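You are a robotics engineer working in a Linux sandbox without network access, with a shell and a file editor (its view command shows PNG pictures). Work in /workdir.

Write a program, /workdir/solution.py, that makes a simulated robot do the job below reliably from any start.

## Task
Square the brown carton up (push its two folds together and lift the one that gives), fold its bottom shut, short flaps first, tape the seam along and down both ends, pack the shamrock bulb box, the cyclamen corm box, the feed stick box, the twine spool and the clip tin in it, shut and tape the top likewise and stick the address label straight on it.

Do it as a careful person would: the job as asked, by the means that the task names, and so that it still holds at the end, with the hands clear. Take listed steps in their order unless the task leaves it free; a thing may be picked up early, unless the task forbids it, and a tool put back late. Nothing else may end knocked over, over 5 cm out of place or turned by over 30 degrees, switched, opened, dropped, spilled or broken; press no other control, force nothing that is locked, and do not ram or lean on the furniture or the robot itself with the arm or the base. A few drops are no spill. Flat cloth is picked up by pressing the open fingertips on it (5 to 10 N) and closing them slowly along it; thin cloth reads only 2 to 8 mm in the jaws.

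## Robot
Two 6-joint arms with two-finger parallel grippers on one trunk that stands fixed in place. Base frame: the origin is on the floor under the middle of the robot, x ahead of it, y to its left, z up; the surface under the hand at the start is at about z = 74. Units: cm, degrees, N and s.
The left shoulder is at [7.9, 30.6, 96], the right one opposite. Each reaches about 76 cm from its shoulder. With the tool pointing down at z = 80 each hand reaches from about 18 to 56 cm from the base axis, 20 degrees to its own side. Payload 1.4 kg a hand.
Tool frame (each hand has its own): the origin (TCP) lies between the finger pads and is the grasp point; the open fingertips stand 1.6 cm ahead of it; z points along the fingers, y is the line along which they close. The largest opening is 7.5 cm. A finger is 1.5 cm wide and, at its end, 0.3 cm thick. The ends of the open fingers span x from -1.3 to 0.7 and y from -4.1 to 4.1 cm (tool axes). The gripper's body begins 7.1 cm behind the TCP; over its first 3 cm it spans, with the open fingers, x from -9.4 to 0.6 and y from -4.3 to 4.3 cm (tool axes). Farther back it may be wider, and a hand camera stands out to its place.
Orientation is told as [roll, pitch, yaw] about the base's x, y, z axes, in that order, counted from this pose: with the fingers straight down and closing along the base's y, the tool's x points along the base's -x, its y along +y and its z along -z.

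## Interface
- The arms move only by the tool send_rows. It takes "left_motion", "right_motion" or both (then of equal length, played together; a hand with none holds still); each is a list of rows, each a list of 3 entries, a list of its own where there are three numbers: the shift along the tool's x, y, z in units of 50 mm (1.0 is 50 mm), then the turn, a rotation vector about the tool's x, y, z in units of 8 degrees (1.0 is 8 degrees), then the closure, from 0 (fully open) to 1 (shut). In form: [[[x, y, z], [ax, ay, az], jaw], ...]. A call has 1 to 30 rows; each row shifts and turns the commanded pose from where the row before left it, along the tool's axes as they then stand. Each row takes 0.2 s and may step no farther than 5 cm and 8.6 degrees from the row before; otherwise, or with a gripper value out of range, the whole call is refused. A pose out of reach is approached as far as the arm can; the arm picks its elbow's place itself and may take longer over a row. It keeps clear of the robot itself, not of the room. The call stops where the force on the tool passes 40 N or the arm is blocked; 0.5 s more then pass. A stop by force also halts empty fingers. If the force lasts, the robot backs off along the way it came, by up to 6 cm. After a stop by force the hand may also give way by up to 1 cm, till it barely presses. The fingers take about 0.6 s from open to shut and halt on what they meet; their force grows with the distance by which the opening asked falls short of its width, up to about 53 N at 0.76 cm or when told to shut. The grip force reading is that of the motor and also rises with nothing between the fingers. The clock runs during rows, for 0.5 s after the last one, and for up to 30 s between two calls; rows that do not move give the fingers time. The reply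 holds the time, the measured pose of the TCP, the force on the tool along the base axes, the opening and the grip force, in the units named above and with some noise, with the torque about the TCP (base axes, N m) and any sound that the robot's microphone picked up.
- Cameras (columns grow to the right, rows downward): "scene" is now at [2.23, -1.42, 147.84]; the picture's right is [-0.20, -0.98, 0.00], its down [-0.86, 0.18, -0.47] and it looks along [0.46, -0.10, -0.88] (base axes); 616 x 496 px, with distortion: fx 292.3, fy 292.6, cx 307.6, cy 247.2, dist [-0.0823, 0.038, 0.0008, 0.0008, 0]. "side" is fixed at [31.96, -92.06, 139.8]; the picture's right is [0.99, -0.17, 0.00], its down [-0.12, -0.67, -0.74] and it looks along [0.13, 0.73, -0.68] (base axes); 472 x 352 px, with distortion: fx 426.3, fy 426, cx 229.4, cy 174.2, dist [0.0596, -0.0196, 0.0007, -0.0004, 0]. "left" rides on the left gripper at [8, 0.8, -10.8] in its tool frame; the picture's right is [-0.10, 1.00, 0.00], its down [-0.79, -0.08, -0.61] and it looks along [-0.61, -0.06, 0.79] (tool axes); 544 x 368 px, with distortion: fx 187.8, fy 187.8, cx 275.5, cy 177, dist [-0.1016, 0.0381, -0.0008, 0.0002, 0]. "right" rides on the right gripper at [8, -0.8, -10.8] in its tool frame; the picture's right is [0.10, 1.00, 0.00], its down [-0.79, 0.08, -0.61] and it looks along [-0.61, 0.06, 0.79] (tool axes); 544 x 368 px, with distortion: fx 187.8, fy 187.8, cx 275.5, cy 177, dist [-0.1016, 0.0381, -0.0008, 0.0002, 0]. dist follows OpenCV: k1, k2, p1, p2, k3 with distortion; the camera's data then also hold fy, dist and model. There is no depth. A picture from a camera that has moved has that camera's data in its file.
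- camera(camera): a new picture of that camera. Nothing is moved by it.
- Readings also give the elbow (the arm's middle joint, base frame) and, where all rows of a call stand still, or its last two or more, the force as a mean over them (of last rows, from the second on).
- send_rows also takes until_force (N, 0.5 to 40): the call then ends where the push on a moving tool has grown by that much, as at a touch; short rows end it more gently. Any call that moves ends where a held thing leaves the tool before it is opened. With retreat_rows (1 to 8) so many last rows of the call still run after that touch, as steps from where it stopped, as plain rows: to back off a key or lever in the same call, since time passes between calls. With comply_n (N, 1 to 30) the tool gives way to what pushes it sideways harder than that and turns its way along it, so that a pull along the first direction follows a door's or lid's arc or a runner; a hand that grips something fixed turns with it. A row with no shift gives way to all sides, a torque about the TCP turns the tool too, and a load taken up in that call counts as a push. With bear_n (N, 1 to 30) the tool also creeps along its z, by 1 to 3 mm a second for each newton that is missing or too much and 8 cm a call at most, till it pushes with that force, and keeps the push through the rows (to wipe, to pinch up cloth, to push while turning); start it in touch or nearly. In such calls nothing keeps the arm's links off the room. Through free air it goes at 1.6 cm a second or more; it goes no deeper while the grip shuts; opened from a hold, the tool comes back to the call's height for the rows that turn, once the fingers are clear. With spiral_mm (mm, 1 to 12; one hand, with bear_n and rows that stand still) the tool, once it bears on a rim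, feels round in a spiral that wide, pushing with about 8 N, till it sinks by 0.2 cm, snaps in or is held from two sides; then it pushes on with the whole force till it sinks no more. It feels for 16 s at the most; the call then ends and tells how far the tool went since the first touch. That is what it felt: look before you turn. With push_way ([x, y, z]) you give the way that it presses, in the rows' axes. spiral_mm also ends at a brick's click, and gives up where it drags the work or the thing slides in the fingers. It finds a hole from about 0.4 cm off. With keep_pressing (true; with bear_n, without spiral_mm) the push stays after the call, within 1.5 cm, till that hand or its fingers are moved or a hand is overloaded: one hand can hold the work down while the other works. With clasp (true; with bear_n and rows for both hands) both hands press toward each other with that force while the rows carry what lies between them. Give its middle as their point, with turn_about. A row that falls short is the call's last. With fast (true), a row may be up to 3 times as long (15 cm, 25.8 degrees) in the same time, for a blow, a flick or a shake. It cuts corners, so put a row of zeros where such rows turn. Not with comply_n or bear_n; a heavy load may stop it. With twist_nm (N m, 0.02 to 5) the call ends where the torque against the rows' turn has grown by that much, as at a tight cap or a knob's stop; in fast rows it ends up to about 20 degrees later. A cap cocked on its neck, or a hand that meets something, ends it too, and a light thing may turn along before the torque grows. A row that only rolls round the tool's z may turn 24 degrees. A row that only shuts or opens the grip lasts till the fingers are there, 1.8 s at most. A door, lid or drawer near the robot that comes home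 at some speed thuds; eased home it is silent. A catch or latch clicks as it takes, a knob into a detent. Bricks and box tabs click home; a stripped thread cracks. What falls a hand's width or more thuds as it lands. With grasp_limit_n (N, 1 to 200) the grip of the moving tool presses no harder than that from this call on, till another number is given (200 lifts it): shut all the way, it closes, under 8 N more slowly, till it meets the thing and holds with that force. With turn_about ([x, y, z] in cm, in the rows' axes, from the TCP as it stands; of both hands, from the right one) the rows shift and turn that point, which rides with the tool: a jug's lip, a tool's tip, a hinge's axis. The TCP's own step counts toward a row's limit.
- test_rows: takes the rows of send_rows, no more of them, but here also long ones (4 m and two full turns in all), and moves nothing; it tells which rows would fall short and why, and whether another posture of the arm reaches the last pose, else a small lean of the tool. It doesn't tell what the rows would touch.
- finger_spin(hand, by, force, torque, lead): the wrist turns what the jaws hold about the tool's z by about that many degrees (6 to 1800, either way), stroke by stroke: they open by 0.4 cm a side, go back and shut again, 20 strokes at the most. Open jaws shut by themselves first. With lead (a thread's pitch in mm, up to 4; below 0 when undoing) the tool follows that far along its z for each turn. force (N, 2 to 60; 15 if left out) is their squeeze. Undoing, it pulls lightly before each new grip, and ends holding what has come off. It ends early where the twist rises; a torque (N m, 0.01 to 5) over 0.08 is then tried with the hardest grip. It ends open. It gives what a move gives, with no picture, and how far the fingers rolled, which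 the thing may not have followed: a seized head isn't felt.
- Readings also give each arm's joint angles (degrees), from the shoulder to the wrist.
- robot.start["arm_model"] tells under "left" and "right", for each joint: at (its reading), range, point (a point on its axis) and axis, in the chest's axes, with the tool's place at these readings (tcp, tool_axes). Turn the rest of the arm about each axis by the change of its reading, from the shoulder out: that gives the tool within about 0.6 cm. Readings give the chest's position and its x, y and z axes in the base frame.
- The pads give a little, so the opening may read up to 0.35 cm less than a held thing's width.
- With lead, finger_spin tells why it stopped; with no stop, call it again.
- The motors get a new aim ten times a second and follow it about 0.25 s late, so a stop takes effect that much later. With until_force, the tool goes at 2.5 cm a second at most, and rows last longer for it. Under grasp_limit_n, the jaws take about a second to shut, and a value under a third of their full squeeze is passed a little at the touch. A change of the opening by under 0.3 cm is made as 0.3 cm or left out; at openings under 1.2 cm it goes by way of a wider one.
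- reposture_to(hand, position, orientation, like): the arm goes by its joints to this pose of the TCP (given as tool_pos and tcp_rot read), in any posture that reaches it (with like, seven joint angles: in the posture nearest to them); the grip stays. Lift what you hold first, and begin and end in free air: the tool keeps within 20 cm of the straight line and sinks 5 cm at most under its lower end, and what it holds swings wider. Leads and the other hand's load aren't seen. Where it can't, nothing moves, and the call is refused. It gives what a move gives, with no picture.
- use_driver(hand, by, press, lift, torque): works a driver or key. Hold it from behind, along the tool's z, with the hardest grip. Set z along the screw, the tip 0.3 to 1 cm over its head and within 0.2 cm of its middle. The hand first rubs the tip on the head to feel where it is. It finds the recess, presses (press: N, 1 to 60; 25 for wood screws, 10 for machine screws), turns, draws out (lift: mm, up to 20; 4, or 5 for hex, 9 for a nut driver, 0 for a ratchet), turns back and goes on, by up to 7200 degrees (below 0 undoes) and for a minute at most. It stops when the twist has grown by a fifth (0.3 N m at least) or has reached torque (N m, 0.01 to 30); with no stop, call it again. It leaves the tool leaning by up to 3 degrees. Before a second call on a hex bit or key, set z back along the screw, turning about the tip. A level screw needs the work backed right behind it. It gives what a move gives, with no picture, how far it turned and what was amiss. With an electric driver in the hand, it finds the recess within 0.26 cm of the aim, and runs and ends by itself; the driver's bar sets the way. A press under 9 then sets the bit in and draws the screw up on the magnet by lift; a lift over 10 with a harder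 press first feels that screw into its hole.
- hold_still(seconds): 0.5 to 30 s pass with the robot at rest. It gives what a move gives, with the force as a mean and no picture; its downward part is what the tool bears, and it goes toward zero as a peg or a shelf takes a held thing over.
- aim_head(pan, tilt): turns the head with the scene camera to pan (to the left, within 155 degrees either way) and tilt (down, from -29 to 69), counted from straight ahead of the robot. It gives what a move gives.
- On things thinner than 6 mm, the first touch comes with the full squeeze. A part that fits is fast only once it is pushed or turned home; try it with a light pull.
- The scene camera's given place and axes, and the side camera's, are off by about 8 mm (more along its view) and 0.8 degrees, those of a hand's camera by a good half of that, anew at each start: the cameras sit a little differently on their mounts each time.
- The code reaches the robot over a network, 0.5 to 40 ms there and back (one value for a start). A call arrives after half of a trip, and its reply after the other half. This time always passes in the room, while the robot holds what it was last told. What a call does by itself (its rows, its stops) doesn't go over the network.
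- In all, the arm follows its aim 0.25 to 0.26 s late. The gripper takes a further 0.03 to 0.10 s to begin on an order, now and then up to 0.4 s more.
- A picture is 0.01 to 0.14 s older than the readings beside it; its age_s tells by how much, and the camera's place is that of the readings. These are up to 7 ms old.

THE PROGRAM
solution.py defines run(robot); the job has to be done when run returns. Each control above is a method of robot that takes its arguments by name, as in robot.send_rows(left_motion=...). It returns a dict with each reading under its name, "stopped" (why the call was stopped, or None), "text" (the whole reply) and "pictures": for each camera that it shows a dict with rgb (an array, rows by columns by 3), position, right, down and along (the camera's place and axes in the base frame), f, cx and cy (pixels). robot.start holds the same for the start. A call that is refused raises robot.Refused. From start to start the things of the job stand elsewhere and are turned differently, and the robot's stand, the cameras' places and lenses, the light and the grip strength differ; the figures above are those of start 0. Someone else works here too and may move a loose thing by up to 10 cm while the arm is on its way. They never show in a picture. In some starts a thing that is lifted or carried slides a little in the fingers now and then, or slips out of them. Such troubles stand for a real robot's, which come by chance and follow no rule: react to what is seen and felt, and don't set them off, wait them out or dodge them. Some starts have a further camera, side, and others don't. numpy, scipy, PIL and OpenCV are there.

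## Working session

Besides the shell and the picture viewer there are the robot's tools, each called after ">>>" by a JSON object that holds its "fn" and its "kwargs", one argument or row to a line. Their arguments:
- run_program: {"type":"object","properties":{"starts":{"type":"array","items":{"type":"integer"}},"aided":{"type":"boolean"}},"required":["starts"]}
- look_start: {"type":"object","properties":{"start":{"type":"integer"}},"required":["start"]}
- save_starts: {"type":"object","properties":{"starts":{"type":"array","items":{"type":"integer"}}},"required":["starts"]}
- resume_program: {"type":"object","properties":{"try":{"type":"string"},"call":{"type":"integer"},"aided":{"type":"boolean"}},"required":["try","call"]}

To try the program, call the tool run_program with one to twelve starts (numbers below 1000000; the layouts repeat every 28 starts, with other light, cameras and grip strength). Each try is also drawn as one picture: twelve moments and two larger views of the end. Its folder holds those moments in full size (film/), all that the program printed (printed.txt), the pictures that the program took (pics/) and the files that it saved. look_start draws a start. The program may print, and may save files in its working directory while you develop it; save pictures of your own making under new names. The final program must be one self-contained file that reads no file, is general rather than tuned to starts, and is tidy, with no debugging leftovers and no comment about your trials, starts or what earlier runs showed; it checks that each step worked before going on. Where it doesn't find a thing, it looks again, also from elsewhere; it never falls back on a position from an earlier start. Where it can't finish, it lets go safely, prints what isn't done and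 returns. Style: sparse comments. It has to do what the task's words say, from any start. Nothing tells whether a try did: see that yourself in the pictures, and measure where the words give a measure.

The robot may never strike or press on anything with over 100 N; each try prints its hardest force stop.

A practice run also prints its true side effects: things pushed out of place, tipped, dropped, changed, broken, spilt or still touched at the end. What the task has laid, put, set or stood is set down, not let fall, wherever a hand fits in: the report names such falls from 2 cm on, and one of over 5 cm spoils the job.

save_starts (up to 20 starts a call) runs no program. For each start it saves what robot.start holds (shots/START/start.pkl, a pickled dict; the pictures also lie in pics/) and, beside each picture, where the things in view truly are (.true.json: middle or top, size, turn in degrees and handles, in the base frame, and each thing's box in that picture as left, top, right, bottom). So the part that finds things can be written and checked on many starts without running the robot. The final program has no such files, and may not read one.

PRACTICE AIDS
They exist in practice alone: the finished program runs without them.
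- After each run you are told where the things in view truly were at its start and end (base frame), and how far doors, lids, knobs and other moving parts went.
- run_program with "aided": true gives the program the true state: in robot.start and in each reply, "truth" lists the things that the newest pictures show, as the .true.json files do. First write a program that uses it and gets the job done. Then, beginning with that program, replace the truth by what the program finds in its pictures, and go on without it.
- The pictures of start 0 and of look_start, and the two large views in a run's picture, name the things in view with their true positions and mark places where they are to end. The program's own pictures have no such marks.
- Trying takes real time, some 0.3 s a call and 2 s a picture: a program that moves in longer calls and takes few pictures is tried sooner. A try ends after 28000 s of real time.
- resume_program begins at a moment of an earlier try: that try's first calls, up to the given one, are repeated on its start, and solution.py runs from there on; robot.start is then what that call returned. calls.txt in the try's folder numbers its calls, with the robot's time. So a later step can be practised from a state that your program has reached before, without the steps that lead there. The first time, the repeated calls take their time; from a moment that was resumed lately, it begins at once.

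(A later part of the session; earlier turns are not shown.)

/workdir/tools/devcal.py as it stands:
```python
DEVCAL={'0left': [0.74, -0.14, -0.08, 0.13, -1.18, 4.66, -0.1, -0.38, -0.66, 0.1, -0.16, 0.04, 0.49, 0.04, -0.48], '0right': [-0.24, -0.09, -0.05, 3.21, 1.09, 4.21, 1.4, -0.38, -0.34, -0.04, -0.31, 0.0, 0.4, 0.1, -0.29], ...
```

View /workdir/v/a.png

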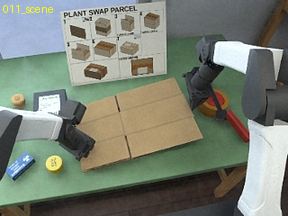

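```bash
cd /workdir && wc -l src/*.py exp/*.py tools/* && cat tools/mk.sh
```

```text
  120 src/a_kin.py
  175 src/b_rig.py
   44 src/c_shape.py
  139 src/d_plan.py
   57 src/e_things.py
  111 src/g_square.py
   22 exp/e1.py
    7 exp/e10.py
   38 exp/e11.py
   35 exp/e12.py
   37 exp/e13.py
   10 exp/e14.py
   34 exp/e15.py
   14 exp/e2.py
   24 exp/e3.py
   19 exp/e4.py
   23 exp/e5.py
   16 exp/e6.py
   32 exp/e7.py
   33 exp/e8.py
   33 exp/e9.py
   28 exp/e9b.py
   50 tools/cal.py
  109 tools/dbg.py
    1 tools/devcal.py
   23 tools/drawlay.py
   14 tools/grip.py
   24 tools/gunsearch.py
    2 tools/last.sh
    8 tools/layouts.py
   10 tools/ls_starts.py
   14 tools/mk.sh
   16 tools/mont.py
    8 tools/reach.py
    3 tools/sc.sh
   15 tools/tables.py
   30 tools/vis.py
 1378 total
#!/bin/bash
# usage: mk.sh experiment.py [run_dir call]  -> solution.py = src/* + dbg + experiment (+ replay)
cd /workdir
cat src/*.py tools/devcal.py tools/dbg.py $1 > solution.py
SRC=None; N=0
if [ -n "$2" ]; then SRC="'$(ls -d /workdir/runs/$2*)'"; N=$3; fi
cat >> solution.py <<X

_run = run
def run(robot):
    try: _run(Proxy(robot, $SRC, $N))
    except Exception: print(_tb.format_exc())
X
python3 -m py_compile solution.py
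```

```bash
cd /workdir && cat src/a_kin.py src/b_rig.py src/c_shape.py
```

```text
from functools import lru_cache

import numpy as np
import cv2
from scipy.optimize import least_squares
from scipy.spatial.distance import cdist
from scipy.spatial.transform import Rotation

HANDS = ("left", "right")
X, Y, Z = np.eye(3)
DOWN = np.diag([-1.0, 1.0, -1.0])


def vec(*a):
    return np.array(a, float)


def unit(v):
    v = np.asarray(v, float)
    return v / np.linalg.norm(v)


def turn(axis, degrees):
    return Rotation.from_rotvec(unit(axis) * np.radians(degrees)).as_matrix()


def rpy(roll, pitch, yaw):
    return Rotation.from_euler("xyz", [roll, pitch, yaw], degrees=True).as_matrix() @ DOWN


def to_rpy(R):
    return Rotation.from_matrix(R @ DOWN).as_euler("xyz", degrees=True)


def rotvec(R):
    return np.degrees(Rotation.from_matrix(R).as_rotvec())


def from_rotvec(v):
    return Rotation.from_rotvec(np.radians(v)).as_matrix()


def aim(z, x):
    """Tool axes with the fingers along z and the camera's side toward x."""
    z = unit(z)
    x = unit(np.asarray(x, float) - z * np.dot(x, z))
    return np.column_stack([x, cross(z, x), z])


def cross(a, b):
    return np.array([a[1] * b[2] - a[2] * b[1], a[2] * b[0] - a[0] * b[2], a[0] * b[1] - a[1] * b[0]])


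def sin(degrees):
    return np.sin(np.radians(degrees))


def cos(degrees):
    return np.cos(np.radians(degrees))


def wrap(a, period=360.0):
    return (a + period / 2) % period - period / 2


# Arm: base yaw, three parallel pitch joints, a side bend and a roll.
UPPER, FORE, FORE_BEND, WRIST, HAND, HAND_SIDE = 26.4, 25.22, 13.76, 7.4, 16.65, 4.42
LIMITS = np.array([[-148, 173], [-88, 118], [2, 175], [-88, 88], [-88, 88], [-118, 118]], float)


def shoulder(hand):
    return vec(6, 30 if hand == "left" else -30, 96)


def solve_arm(hand, p, R):
    """Joint angles, their least margin to a limit (degrees) and the elbow and wrist places."""
    w = p - R @ vec(HAND_SIDE, 0, HAND) - shoulder(hand)
    q1 = np.arctan2(w[1], w[0])
    u, n = vec(np.cos(q1), np.sin(q1), 0), vec(-np.sin(q1), np.cos(q1), 0)
    z = R[:, 2]
    pitch = np.arctan2(z @ u, z[2]) % (2 * np.pi)
    q5 = np.arcsin(np.clip(z @ n, -1, 1))
    x0 = u * np.cos(pitch) - Z * np.sin(pitch)
    q6 = np.arctan2(R[:, 0] @ cross(z, x0), R[:, 0] @ x0)
    r, h = w @ u - WRIST * np.sin(pitch) - 2.0, w[2] - WRIST * np.cos(pitch)
    d = np.hypot(r, h)
    c = (d * d - UPPER**2 - FORE**2) / (2 * UPPER * FORE)
    bend = np.arccos(np.clip(c, -1, 1))
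    q2 = np.arctan2(r, h) - np.arctan2(FORE * np.sin(bend), UPPER + FORE * np.cos(bend))
    q = np.degrees([q1, q2, bend, 0, q5, q6])
    q[2] += FORE_BEND
    q[3] = wrap(np.degrees(pitch) - q[1] - q[2])
    low, high = q - LIMITS[:, 0], LIMITS[:, 1] - q
    low[0] = high[0] = 140 - abs(q[0])
    low[2] = np.degrees(bend) - 10 if c < 1 else -10 - 100 * (c - 1)
    elbow = shoulder(hand) + u * (2 + UPPER * np.sin(q2)) + Z * UPPER * np.cos(q2)
    return q, min(low.min(), high.min()), elbow, shoulder(hand) + u * (r + 2) + Z * h


def margin(hand, p, R):
    return solve_arm(hand, np.asarray(p, float), R)[1]


def chain(hand, q):
    """Points on the joint axes, the axes, and the tool's pose."""
    q = np.radians(q)
    u, n = vec(np.cos(q[0]), np.sin(q[0]), 0), vec(-np.sin(q[0]), np.cos(q[0]), 0)
    pitch = q[1] + q[2] + q[3]
    upper, fore, wrist = (u * np.sin(a) + Z * np.cos(a) for a in (q[1], q[1] + q[2] - np.radians(FORE_BEND), pitch))
    points = shoulder(hand) + np.cumsum([0 * u, 2 * u, UPPER * upper, FORE * fore, WRIST * wrist, 0 * u], 0)
    x0 = u * np.cos(pitch) - Z * np.sin(pitch)
    z = wrist * np.cos(q[4]) + n * np.sin(q[4])
    y0 = n * np.cos(q[4]) - wrist * np.sin(q[4])
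    x, y = x0 * np.cos(q[5]) + y0 * np.sin(q[5]), y0 * np.cos(q[5]) - x0 * np.sin(q[5])
    return points, np.array([Z, n, n, n, -x0, z]), points[4] + HAND_SIDE * x + HAND * z, np.column_stack([x, y, z])


def joint_torques(hand, q, point, force):
    points, axes, _, _ = chain(hand, q)
    return (np.cross(point - points, force) * axes).sum(1) / 100


class Failed(Exception):
    pass


class Camera:
    def __init__(self, data):
        self.rgb = np.ascontiguousarray(data["rgb"])
        self.pos = np.array(data["position"], float)
        axes = np.column_stack([data["right"], data["down"], data["along"]])
        self.R = Rotation.from_matrix(axes).as_matrix()
        self.K = np.array([[data["f"], 0, data["cx"]], [0, data.get("fy", data["f"]), data["cy"]], [0, 0, 1]])
        self.dist = np.array(data.get("dist", np.zeros(5)), float)

    def project(self, points):
        c = (np.asarray(points, float) - self.pos) @ self.R
        depth = np.maximum(c[..., 2], 1e-3)
        x, y = np.clip(c[..., 0] / depth, -4, 4), np.clip(c[..., 1] / depth, -4, 4)
        k1, k2, p1, p2, k3 = self.dist
        r2 = x * x + y * y
        k = 1 + r2 * (k1 + r2 * (k2 + r2 * k3))
        u = x * k + 2 * p1 * x * y + p2 * (r2 + 2 * x * x)
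        v = y * k + p1 * (r2 + 2 * y * y) + 2 * p2 * x * y
        return np.stack([u * self.K[0, 0] + self.K[0, 2], v * self.K[1, 1] + self.K[1, 2]], -1)

    def rays(self, pixels):
        px = np.asarray(pixels, float)
        stop = (cv2.TERM_CRITERIA_COUNT, 20, 0)
        xy = cv2.undistortPointsIter(px.reshape(-1, 1, 2), self.K, self.dist, None, None, stop).reshape(px.shape)
        return np.concatenate([xy, np.ones(px.shape[:-1] + (1,))], -1) @ self.R.T

    def on_plane(self, pixels, point, normal=Z):
        if np.ndim(point) == 0:
            point = Z * point
        d = self.rays(pixels)
        return self.pos + d * (((point - self.pos) @ normal) / (d @ normal))[..., None]


GIVE = np.degrees(1 / vec(80, 80, 80, 10, 10, 10))
NO_PUSH = (np.zeros(3), np.zeros(3))


class Arm:
    """One arm's errors (joint zeros, base shift, camera mount) and the load that bends it."""

    def __init__(self, hand):
        self.hand = hand
        self.errors = np.zeros(15)
        self.loads = {}

    def true_pose(self, p, R, errors=None):
        errors = self.errors if errors is None else errors
        _, _, p, R = chain(self.hand, solve_arm(self.hand, p, R)[0] + errors[:6])
        return p + errors[6:9], R

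    def joints(self, p, R):
        return solve_arm(self.hand, p - self.errors[6:9], R)[0]

    def command(self, p, R, push):
        """The pose to ask for so that the tool comes to p, R, pushing with (force, point in the tool)."""
        q = self.joints(p, R)
        torque = np.zeros(6)
        for force, point in list(self.loads.values()) + [(-push[0], push[1])]:
            torque += joint_torques(self.hand, q, p - self.errors[6:9] + R @ point, force)
        return chain(self.hand, q - self.errors[:6] - GIVE * torque)[2:]

    def reach(self, p, R, push=NO_PUSH):
        """How many degrees the nearest joint stays from its limit."""
        plain = margin(self.hand, p - self.errors[6:9], R)
        return plain if plain < -5 else min(plain + 6, margin(self.hand, *self.command(p, R, push)))


class Rig:
    """Turns way points in true coordinates into rows."""

    def __init__(self, robot):
        self.robot = robot
        self.last = robot.start
        self.arms = {h: Arm(h) for h in HANDS}
        self.head_error = np.zeros(6)
        self.cmd = {h: self.reading(h) for h in HANDS}
        self.goal = {}
        for h in HANDS:
            self.sync(h, 0.0)

    def sync(self, hand, jaw=None):
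        self.goal[hand] = [*self.pose(hand), self.goal[hand][2] if jaw is None else jaw, NO_PUSH]

    def reading(self, hand):
        return np.array(self.last[hand + "_tool_pos"], float), rpy(*self.last[hand + "_tcp_rot"])

    def pose(self, hand):
        return self.arms[hand].true_pose(*self.reading(hand))

    def opening(self, hand):
        return self.last[hand + "_opening"]

    def force(self, hand):
        return np.array(self.last.get(hand + "_mean force", self.last[hand + "_ft_force"]), float)

    def look(self, name):
        cam = Camera(self.robot.camera(camera=name)["pictures"][name])
        cam.name, cam.given = name, (cam.pos, cam.R)
        cam.reading = self.reading(name) if name in HANDS else None
        return self.place(cam)

    def place(self, cam, errors=None):
        pos, R = cam.given
        if cam.name in HANDS:
            errors = self.arms[cam.name].errors if errors is None else errors
            p0, R0 = cam.reading
            p1, R1 = self.arms[cam.name].true_pose(p0, R0, errors)
            cam.pos = p1 + R1 @ (R0.T @ (pos - p0) + errors[12:])
            cam.R = R1 @ from_rotvec(errors[9:12]) @ R0.T @ R
        elif cam.name == "scene":
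            errors = self.head_error if errors is None else errors
            cam.pos, cam.R = pos + R @ errors[3:], R @ from_rotvec(errors[:3])
        return cam

    def wait(self, seconds):
        self.last = self.robot.hold_still(seconds=seconds)

    def head(self, pan, tilt):
        self.last = self.robot.aim_head(pan=float(pan), tilt=float(tilt))

    def follow(self, paths, step=3.0, spin=7.0, **options):
        """paths: for each hand a list of (position, axes, jaw, push); None keeps the value before."""
        now = {h: self.goal[h] for h in paths}
        tracks = {h: [] for h in paths}
        for i in range(max(map(len, paths.values()))):
            goal, count = {}, 1
            for h, path in paths.items():
                given = (tuple(path[i]) if i < len(path) else ()) + (None,) * 4
                goal[h] = [now[h][k] if given[k] is None else given[k] for k in range(4)]
                far = np.linalg.norm(goal[h][0] - now[h][0]) / step
                round_ = np.linalg.norm(rotvec(now[h][1].T @ goal[h][1])) / spin
                count = max(count, int(np.ceil(max(far, round_) - 1e-6)))
            for h in paths:
                (p0, R0, _, f0), (p1, R1, jaw, f1) = now[h], goal[h]
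                twist = rotvec(R0.T @ R1)
                for s in np.arange(1, count + 1) / count:
                    push = (f0[0] + (f1[0] - f0[0]) * s, f1[1] if f1[0].any() else f0[1])
                    tracks[h].append([p0 + (p1 - p0) * s, R0 @ from_rotvec(twist * s), jaw, push])
                now[h] = goal[h]
        return self.play(tracks, options)

    def play(self, tracks, options):
        rows = {h: [] for h in tracks}
        at = {h: self.cmd[h] for h in tracks}
        for i in range(len(next(iter(tracks.values())))):
            to = {h: self.arms[h].command(t[i][0], t[i][1], t[i][3]) for h, t in tracks.items()}
            twist = {h: rotvec(at[h][1].T @ to[h][1]) for h in tracks}
            count = int(max(max(np.linalg.norm(to[h][0] - at[h][0]) / 4.9, np.linalg.norm(twist[h]) / 8.4) for h in tracks)) + 1
            for h in tracks:
                shift = (to[h][0] - at[h][0]) / count
                for k in range(count):
                    R = at[h][1] @ from_rotvec(twist[h] * k / count)
                    rows[h].append([(R.T @ shift / 5).tolist(), (twist[h] / count / 8).tolist(), float(tracks[h][i][2])])
            at = to
        total = len(next(iter(rows.values())))
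        chunk = int(np.ceil(total / np.ceil(total / 30)))
        for i in range(0, total, chunk):
            self.last = self.robot.send_rows(**{h + "_motion": r[i:i + chunk] for h, r in rows.items()}, **options)
            if self.last["stopped"] or "out of reach" in self.last["text"]:
                for h in tracks:
                    self.cmd[h] = self.reading(h)
                    self.sync(h, rows[h][i:i + chunk][-1][2])
                return False
        for h in tracks:
            self.cmd[h], self.goal[h] = at[h], tracks[h][-1]
        return True

    def move(self, hand, p=None, R=None, jaw=None, push=None, **options):
        return self.follow({hand: [(p, R, jaw, push)]}, **options)


def edge_points(corners, closed=False, step=1.0):
    corners = np.array(list(corners) + [corners[0]] * closed, float)
    return np.vstack([np.linspace(a, b, int(np.linalg.norm(b - a) / step) + 2) for a, b in zip(corners, corners[1:])])


@lru_cache(64)
def hand_points(opening):
    """Points on the fingers, and on the rest of the hand, in the tool's frame."""
    fingers, body = [], []
    for side in (-1, 1):
        for inner in (0, 1):
            outline = [(0.7, 2.8, -6), (0.7, 2.8, -4.7), (0.7, 0.3, 1.6), (-0.6, 0.3, 1.6), (-3, 1.2, -1.2), (-6.5, 2.4, -4), (-9.4, 2.8, -5.3)]
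            fingers.append(edge_points([(x, side * (opening / 2 + y * (1 - inner)), z) for x, y, z in outline], True))
    for z in (-6, -8.4):
        body.append(edge_points([(0.6, 4.5, z), (-9.4, 4.5, z), (-9.4, -4.5, z), (0.6, -4.5, z)], True, 1.5))
    ring = np.radians(np.arange(0, 360, 45))
    for z in (-10.5, -13, -16, -19):
        body.append(np.column_stack([2.9 * np.cos(ring) - HAND_SIDE, 2.9 * np.sin(ring), z + 0 * ring]))
    body.append(edge_points([(-1.5, 0, -12.2), (8, 0, -12.2)]))
    for y in (-1.9, 1.9):
        body.append([(7.3, y, -12), (8.9, y, -10.4), (10.5, y, -12), (8.9, y, -13.6)])
    return np.vstack(fingers), np.vstack(body)


def arm_balls(hand, q):
    """Middles and radii of balls that cover the arm from the elbow to the wrist."""
    points, axes = chain(hand, q)[:2]
    middles = np.vstack([np.linspace(points[1], points[2], 5), np.linspace(points[2], points[3], 7)[1:], points[4], points[4] + axes[4] * 4.5])
    return middles, vec(4.5, 4.5, 4.5, 4.5, 5, 4, 3.5, 3.5, 3.5, 3.5, 4, 3.3, 3.3)


class Box:
    def __init__(self, middle, axes, size, name=""):
        self.middle, self.axes, self.half, self.name = np.array(middle, float), axes, np.array(size, float) / 2, name

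    def distance(self, points):
        d = np.abs((points - self.middle) @ self.axes) - self.half
        return np.linalg.norm(np.maximum(d, 0), axis=-1) + np.minimum(d.max(-1), 0)

    def corners(self):
        signs = np.array([(i, j, k) for i in (-1, 1) for j in (-1, 1) for k in (-1, 1)])
        return self.middle + (signs * self.half) @ self.axes.T
```

```bash
cd /workdir && cat src/d_plan.py src/e_things.py src/g_square.py
```

```text
TIP = vec(0, 0, 1.6)
PLATFORM = Box((0, 0, 76), np.eye(3), (32, 100, 20))
MAST = Box((0, 0, 115), np.eye(3), (12, 12, 70))
LOWEST = vec(-115, -80, 27, -80, -79, -109)
HIGHEST = vec(115, 108, 166, 80, 79, 109)


class Room:
    """What the arms have to keep clear of, and free paths among it."""

    def __init__(self, rig):
        self.rig = rig
        self.boxes = {}
        self.held = {h: np.zeros((0, 3)) for h in HANDS}
        self.rng = np.random.default_rng(0)

    def checker(self, hand, opening, skip=(), extra=(), other=None):
        """A function that gives, for true joint angles, the arm's points and their gaps."""
        name = HANDS[hand == "left"]
        own = np.vstack([*hand_points(opening), self.held[hand]])
        boxes = [b for key, b in self.boxes.items() if not key.startswith(tuple(skip))] + [PLATFORM, MAST, *extra]
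        axes = np.hstack([b.axes for b in boxes])
        middles = np.hstack([b.middle @ b.axes for b in boxes])
        halves = np.hstack([b.half for b in boxes])
        balls, radii = shoulder(hand) - np.outer([2, 8], Z), vec(5, 5)
        if other is not False:
            p, R, jaw = (other or self.rig.goal[name])[:3]
            arm, thick = arm_balls(name, self.rig.arms[name].joints(p, R))
            rest = np.vstack([*hand_points(7.5 * (1 - jaw)), self.held[name]])[::3] @ R.T + p
            balls, radii = np.vstack([balls, arm, rest]), np.r_[radii, thick + 1.5, np.full(len(rest), 1.5)]
        shift = self.rig.arms[hand].errors[6:9]

        def gaps(q):
            p, R = chain(hand, q)[2:]
            arm, thick = arm_balls(hand, q)
            points = np.vstack([arm[5:], own @ R.T + p]) + shift
            thick = np.r_[thick[5:], np.zeros(len(own))]
            d = (np.abs(points @ axes - middles) - halves).reshape(len(points), -1, 3)
            d = np.sqrt((np.maximum(d, 0) ** 2).sum(-1)) + np.minimum(d.max(-1), 0)
            return points, np.minimum(d.min(1), (cdist(points, balls) - radii).min(1)) - thick
        return gaps

    def gap(self, hand, p, R, opening=7.5, **more):
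        return self.checker(hand, opening, **more)(self.rig.arms[hand].joints(p, R))[1].min()

    def ease(self, hand, tip, R, point=TIP, opening=0.0, stiff=(1, 1, 1), near=None, wanted=2.0, slope=0.3, **more):
        """Turns the hand about its working point, as little as reach and clearance ask. Gives p, R and a cost."""
        gaps, arm = self.checker(hand, opening, **more), self.rig.arms[hand]
        ends = point + np.outer([-0.5, 0.5], Y) * opening

        def faults(v):
            axes = R @ from_rotvec(v)
            p = tip - axes @ point
            q, spare = solve_arm(hand, p - arm.errors[6:9], axes)[:2]
            points, d = gaps(q)
            away = cdist(points, ends @ axes.T + p).min(1)
            short = np.maximum(np.minimum(wanted, slope * (away - 2.5)) - d, 0) * (away > 1.5)
            asked = q - arm.errors[:6]
            limits = np.maximum(np.r_[LOWEST + 7 - asked, asked - HIGHEST + 7, 8 - spare], 0)
            smooth = 0 * v if near is None else rotvec(near.T @ axes) * 0.06
            return np.r_[v * stiff * 0.05, smooth, limits * 0.5, 2.5 * short.max(), 0.5 * np.linalg.norm(short)]

        first = np.zeros(3) if near is None else rotvec(R.T @ near) * (np.array(stiff) < 5)
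        fit = least_squares(lambda u: faults(u - 1000), first + 1000, diff_step=3e-4, x_scale=10, max_nfev=15, ftol=3e-3)
        R = R @ from_rotvec(fit.x - 1000)
        return tip - R @ point, R, fit.cost

    def stroke(self, hand, tips, choices, scenes=None, others=None, **more):
        """Poses along a working point's path, from the best of several nominal orientations (one, or one a step)."""
        best = (np.inf, None)
        for choice in choices:
            poses, cost, near = [], 0, None
            for i, tip in enumerate(tips):
                here = dict(more, **({"extra": scenes[i]} if scenes else {}), **({"other": others[i]} if others else {}))
                p, near, part = self.ease(hand, tip, choice if np.ndim(choice) == 2 else choice[i], near=near, **here)
                poses.append((p, near))
                cost += part / len(tips)
                if cost > best[0]:
                    break
            else:
                best = (cost, poses)
        self.cost = best[0]
        return best[1]

    def path(self, hand, q0, q1, gap, wanted):
        zero = self.rig.arms[hand].errors[:6]
        low, high = np.minimum(LOWEST + zero, np.minimum(q0, q1)), np.maximum(HIGHEST + zero, np.maximum(q0, q1))
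        weight = vec(1, 1, 0.8, 0.45, 0.35, 0.3)
        ends = [(q, min(wanted, gap(q)) - 0.25) for q in (q0, q1)]

        def length(a, b):
            return np.linalg.norm((a - b) * weight, axis=-1)

        def free(a, b):
            count = int(length(a, b) / 1.5) + 2
            for i in self.rng.permutation(count):
                q = a + (b - a) * i / (count - 1)
                if gap(q) < min([wanted] + [g + 0.15 * length(q, e) for e, g in ends]):
                    return False
            return True

        route = [q0, q1] if free(q0, q1) else None
        trees = [[[q0]], [[q1]]]
        for attempt in range(3000):
            if route:
                break
            tree, other = trees[attempt % 2], trees[1 - attempt % 2]
            target = np.clip(q0 + (q1 - q0) * self.rng.random(6) + self.rng.normal(size=6) * (8 + attempt / 25) / weight, low, high)
            near = min(tree, key=lambda branch: length(branch[-1], target))
            target = near[-1] + (target - near[-1]) * min(1, self.rng.uniform(4, 30) / length(near[-1], target))
            if free(near[-1], target):
                tree.append(near + [target])
                near = min(other, key=lambda branch: length(branch[-1], target))
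                if free(target, near[-1]):
                    route = (tree[-1] + near[::-1])[::1 - 2 * (attempt % 2)]
        if not route:
            raise Failed(f"no free way for the {hand} arm")
        for _ in range(40 if len(route) > 2 else 0):
            if len(route) > 2:
                i, j = np.sort(self.rng.choice(len(route) - 1, 2, replace=False))
                a, b = (route[k] + (route[k + 1] - route[k]) * self.rng.random() for k in (i, j))
                if free(a, b):
                    route = route[:i + 1] + [a, b] + route[j + 1:]
        along = np.r_[0, np.cumsum([max(length(a, b), np.abs(a - b).max() * 0.5) + 1e-9 for a, b in zip(route, route[1:])])]
        stations = np.linspace(0, along[-1], int(along[-1] / 3) + 2)[1:]
        return np.column_stack([np.interp(stations, along, column) for column in np.array(route).T])

    def travel(self, hand, p, R, jaw=None, wanted=3.0, **more):
        rig, arm = self.rig, self.rig.arms[hand]
        jaw = rig.goal[hand][2] if jaw is None else jaw
        if arm.reach(p, R) < 4.2:
            raise Failed(f"the {hand} arm does not reach {np.round(p)}")
        gaps = self.checker(hand, max(rig.opening(hand), 7.5 * (1 - jaw)), **more)
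        route = self.path(hand, arm.joints(*rig.goal[hand][:2]), arm.joints(p, R), lambda q: gaps(q)[1].min(), wanted)
        poses = [chain(hand, q)[2:] for q in route]
        if not rig.follow({hand: [(at + arm.errors[6:9], axes, jaw, NO_PUSH) for at, axes in poses]}, step=4.8, spin=8.3):
            raise Failed(f"the {hand} arm was stopped on its way: {rig.last['stopped']}")


TABLE = 74.0
LONG, WIDE, CARD, FLAP = 24.35, 17.35, 0.35, 8.6
RIM = (5.1, 4.7)


class Carton:
    """Axes: along the seam, across it, and from bottom to top. Walls 0 and 2 are the long ones; end 0 is the bottom."""

    def __init__(self, middle, axes, shear=90.0, flaps=None):
        self.middle, self.axes, self.shear = np.array(middle, float), axes, shear
        self.flaps = np.zeros((2, 4)) if flaps is None else np.array(flaps, float)

    def but(self, **changes):
        return Carton(**dict(vars(self), **changes))

    def wall(self, i):
        """Middle, direction, outward normal and length."""
        a, b, h = self.axes.T
        side, sign = a * cos(self.shear) - b * sin(self.shear), 1 if i < 2 else -1
        if i % 2:
            return self.middle + sign * a * LONG / 2, side, sign * cross(h, side), WIDE
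        return self.middle - sign * side * WIDE / 2, a, sign * b, LONG

    def flap(self, end, i, angle=None):
        """Hinge middle, hinge direction, direction toward the free edge and outward normal."""
        middle, along, out, _ = self.wall(i)
        up, angle = self.axes[:, 2] * (2 * end - 1), self.flaps[end, i] if angle is None else angle
        return middle + up * RIM[i % 2], along, up * cos(angle) - out * sin(angle), out * cos(angle) + up * sin(angle)

    def panels(self, without=()):
        boxes = []
        for i in range(4):
            middle, along, out, length = self.wall(i)
            boxes.append(Box(middle, np.column_stack([along, self.axes[:, 2], out]), (length + CARD, 2 * RIM[i % 2], CARD)))
            for end in (0, 1):
                if (end, i) not in without:
                    hinge, along, way, out = self.flap(end, i)
                    boxes.append(Box(hinge + way * FLAP / 2, np.column_stack([along, way, out]), (length - CARD, FLAP, CARD)))
        return boxes

    def corners(self):
        return np.vstack([b.corners() for b in self.panels()])

    def on_table(self, lift=0.0):
        return self.but(middle=self.middle + Z * (TABLE + lift - self.corners()[:, 2].min()))

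    @property
    def upper(self):
        return int(self.axes[2, 2] > 0)


def lying_carton(foot, ex, shear):
    """foot: the middle of the wall that lies on the table."""
    middle = vec(*foot[:2], TABLE + CARD / 2) + (ex * cos(shear) + Z * sin(shear)) * WIDE / 2
    return Carton(middle, np.column_stack([ex, -Z, cross(Z, ex)]), shear)


def pressed(poses, jaw, forces, point=TIP):
    forces = np.broadcast_to(forces, (len(poses), 3))
    return [(p, R, jaw, (force, point)) for (p, R), force in zip(poses, forces)]


def spun(z, x, angles=(0, -50, 50, -100, 100)):
    return [aim(z, turn(z, a) @ x) for a in angles]


class Hands:
    def __init__(self, rig, room):
        self.rig, self.room = rig, room

    def must(self, paths, **options):
        if not self.rig.follow(paths, **options):
            raise Failed(f"a move was cut short: {self.rig.last['stopped'] or 'out of reach'}")

    def square(self, flat, shift):
        """Pushes the folds together, lifts the right one and folds the tube well past square, so that it stays open."""
        rig, room = self.rig, self.room
        ex, ey = flat.axes[:, 0], flat.axes[:, 2]
        foot = flat.wall(0)[0] * vec(1, 1, 0) + Z * TABLE
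        line = foot - ey * 2

        def way(angle):
            return ex * cos(angle) + Z * sin(angle)

        # angle, share of the shift, push along the wall and across it, the right hand's lean
        steps = [(2.4, 0, 17, 0, 10), (9, 0, 17, 2, 10), (15, 0, 15, 3.5, 10), (26, 0, 12, 3.5, 10), (36, 0, 9, 3, 10),
                 (47, 0.1, 8, 3, 7), (60, 0.5, 7, 3, 0), (75, 1, 8, 3, -10), (90, 1, 10, 3, -23),
                 (105, 1, 10, 2.5, -35), (120, 1, 7, 2.5, -42), (138, 1, 4, 2.5, -46)]
        scenes = [lying_carton(foot + ex * shift * s[1], ex, s[0]).panels() for s in steps]
        tips = [line + ex * (12.1 + shift * s) + way(a) * 17.2 + Z * 0.6 for a, s, *_ in steps]
        axes = [aim(-way(90 - s[4]) + ey * 0.15, -ey) for s in steps]
        flank = vec(0, -0.8 * np.sign(axes[0][:, 1] @ ex), 0.4)
        right = room.stroke("right", tips, [axes], scenes, point=flank, stiff=(6, 0.7, 6), other=False)
        report(room,'right',right)
        right = pressed(right, 1, [way(a + 90) * across - way(a) * along for a, _, along, across, _ in steps], flank)
        tips = [line + ex * (shift * s - 12.6) + Z * (0.6 * (a > 40) + 0.1) for a, s, *_ in steps[:9]]
        leans = [turn(Z, a) @ ex for a in (15, 35, 55)]
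        choices = [aim(d * sin(35) - Z * cos(35), cross(Z, d) * sign) for d in leans for sign in (1, -1)]
        left = room.stroke("left", tips, choices, scenes, stiff=(1, 3, 2), other=False)
        report(room,'left',left)
        left = pressed(left, 1, [(ex * cos(a) - Z * 0.35) * n if a < 40 else ex * 6 for a, _, n, *_ in steps[:9]])

        for hand, path, out in (("left", left, -ex), ("right", right, ex)):
            room.travel(hand, path[0][0] + out * 1.5 + Z * 9, *path[0][1:3], extra=scenes[0])
        self.must({"left": [(left[0][0] - ex * 1.3 + Z,), (left[0][0] - ex * 1.3, None, None, (-Z * 3, TIP))],
                   "right": [(right[0][0] + ex * 1.5 + Z,), (right[0][0] + ex * 1.5, None, None, (-Z, TIP))]}, step=1.5)
        self.must({"left": [(*left[0][:3], (ex * 5 - Z * 4, TIP))], "right": [(*right[0][:3], (-ex * 3 - Z, flank))]}, step=0.3)
        show(rig,'touch')
        self.must({"left": [(None, None, None, (ex * n - Z * 6, TIP)) for n in (7, 9, 12, 15, 17)],
                   "right": [(None, None, None, (-ex * n, flank)) for n in (6, 9, 12, 15, 17)]})
        self.must({"left": left[1:5], "right": right[1:5]}, step=0.6)
        show(rig,'36'); rig.look('scene'); c=true_carton(flat)
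        if c.shear<15: raise Failed('plank')
        self.must({"left": left[5:], "right": right[5:9]}, step=0.7)
        show(rig,'90'); rig.look('scene'); c=true_carton(c)
        p, R = left[-1][:2]
        self.must({"left": [(p - ex * 2 + Z, R, 1, NO_PUSH), (p - ex * 5 + Z * 10,), (p - ex * 18 + Z * 18 - ey * 6,)]})
        self.must({"right": right[9:]}, step=0.6)
        rig.wait(2)
        show(rig,'over',['right']); rig.look('scene'); true_carton(c)
        p, R = right[8][:2]
        self.must({"right": right[10:7:-1] + [(p, R, 1, NO_PUSH)]}, step=0.8)
        self.must({"right": [(p + way(30) * 5,), (p + way(30) * 9 + Z * 3,)]}, step=0.6)
        return lying_carton(foot + ex * shift, ex, 88)

    def clasp_poses(self, states, spot):
        """Two left fingertips and the shut right ones on the end walls, at the same spot of each."""
        room = self.room
        scenes = [c.panels() for c in states]
        tips = {h: [c.middle + c.axes @ vec(side * (LONG + CARD) / 2, *spot) for c in states] for h, side in zip(HANDS, (-1, 1))}
        choices = [[aim(c.axes[:, 0], c.axes[:, 2] * sign) for c in states] for sign in (1, -1)]
        left = room.stroke("left", tips["left"], choices, scenes, opening=7.5, stiff=(30, 0.4, 30), other=False)
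        report(room,'left',left)
        cost = room.cost
        ex = states[0].axes[:, 0]
        right = room.stroke("right", tips["right"], spun(cross(Z, ex) * 0.7 - ex - Z * 0.5, -Z), scenes, stiff=(0.6, 0.6, 0.3), other=False)
        report(room,'right',right)
        return left, right, cost + room.cost

    def tip_over(self, carton, place, ex, degrees, spot, force=8.0):
        """Lifts the carton between both hands, turns it about its seam and sets it down at the place."""
        rig, room = self.rig, self.room
        carton = carton.but(shear=90.0).on_table()
        yaw = np.degrees(np.arctan2(cross(carton.axes[:, 0], ex)[2], carton.axes[:, 0] @ ex))
        states = [carton]
        for s in np.linspace(0, 1, 7):
            axes = turn(Z, yaw * s) @ carton.axes @ turn(X, degrees * s)
            states.append(carton.but(middle=carton.middle + (vec(*place[:2], 0) - carton.middle) * s, axes=axes).on_table(2.0))
        states.append(states[-1].on_table(-0.2))
        left, right, _ = self.clasp_poses(states, spot)
        ways = np.array([c.axes[:, 0] for c in states])
        paths = {"left": pressed(left, 0, ways * force), "right": pressed(right, 1, -ways * force)}
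        out = {"left": -1, "right": 1}
        for h in HANDS:
            room.travel(h, paths[h][0][0] + ways[0] * out[h] * 4, *paths[h][0][1:3], wanted=2.5, extra=carton.panels())
        self.must({h: [paths[h][0][:3]] for h in HANDS}, step=0.7)
        self.must({h: [(None, None, None, (paths[h][0][3][0] * k / 5, TIP)) for k in range(1, 6)] for h in HANDS})
        show(rig,'clasp'); rig.look('scene'); true_carton(states[0])
        self.must({h: paths[h][1:5] for h in HANDS}, step=1.0, spin=4)
        show(rig,'half'); rig.look('scene'); true_carton(states[4])
        self.must({h: paths[h][5:-1] for h in HANDS}, step=1.0, spin=4)
        show(rig,'turned'); rig.look('scene'); true_carton(states[-2])
        self.must({h: paths[h][-1:] for h in HANDS}, step=0.5)
        self.must({h: [(None, None, None, (paths[h][-1][3][0] * k / 4, TIP)) for k in (3, 2, 1, 0)] for h in HANDS})
        self.must({h: [(paths[h][-1][0] + ways[-1] * out[h] * 4,)] for h in HANDS}, step=0.8)
        return states[-1].on_table()
```

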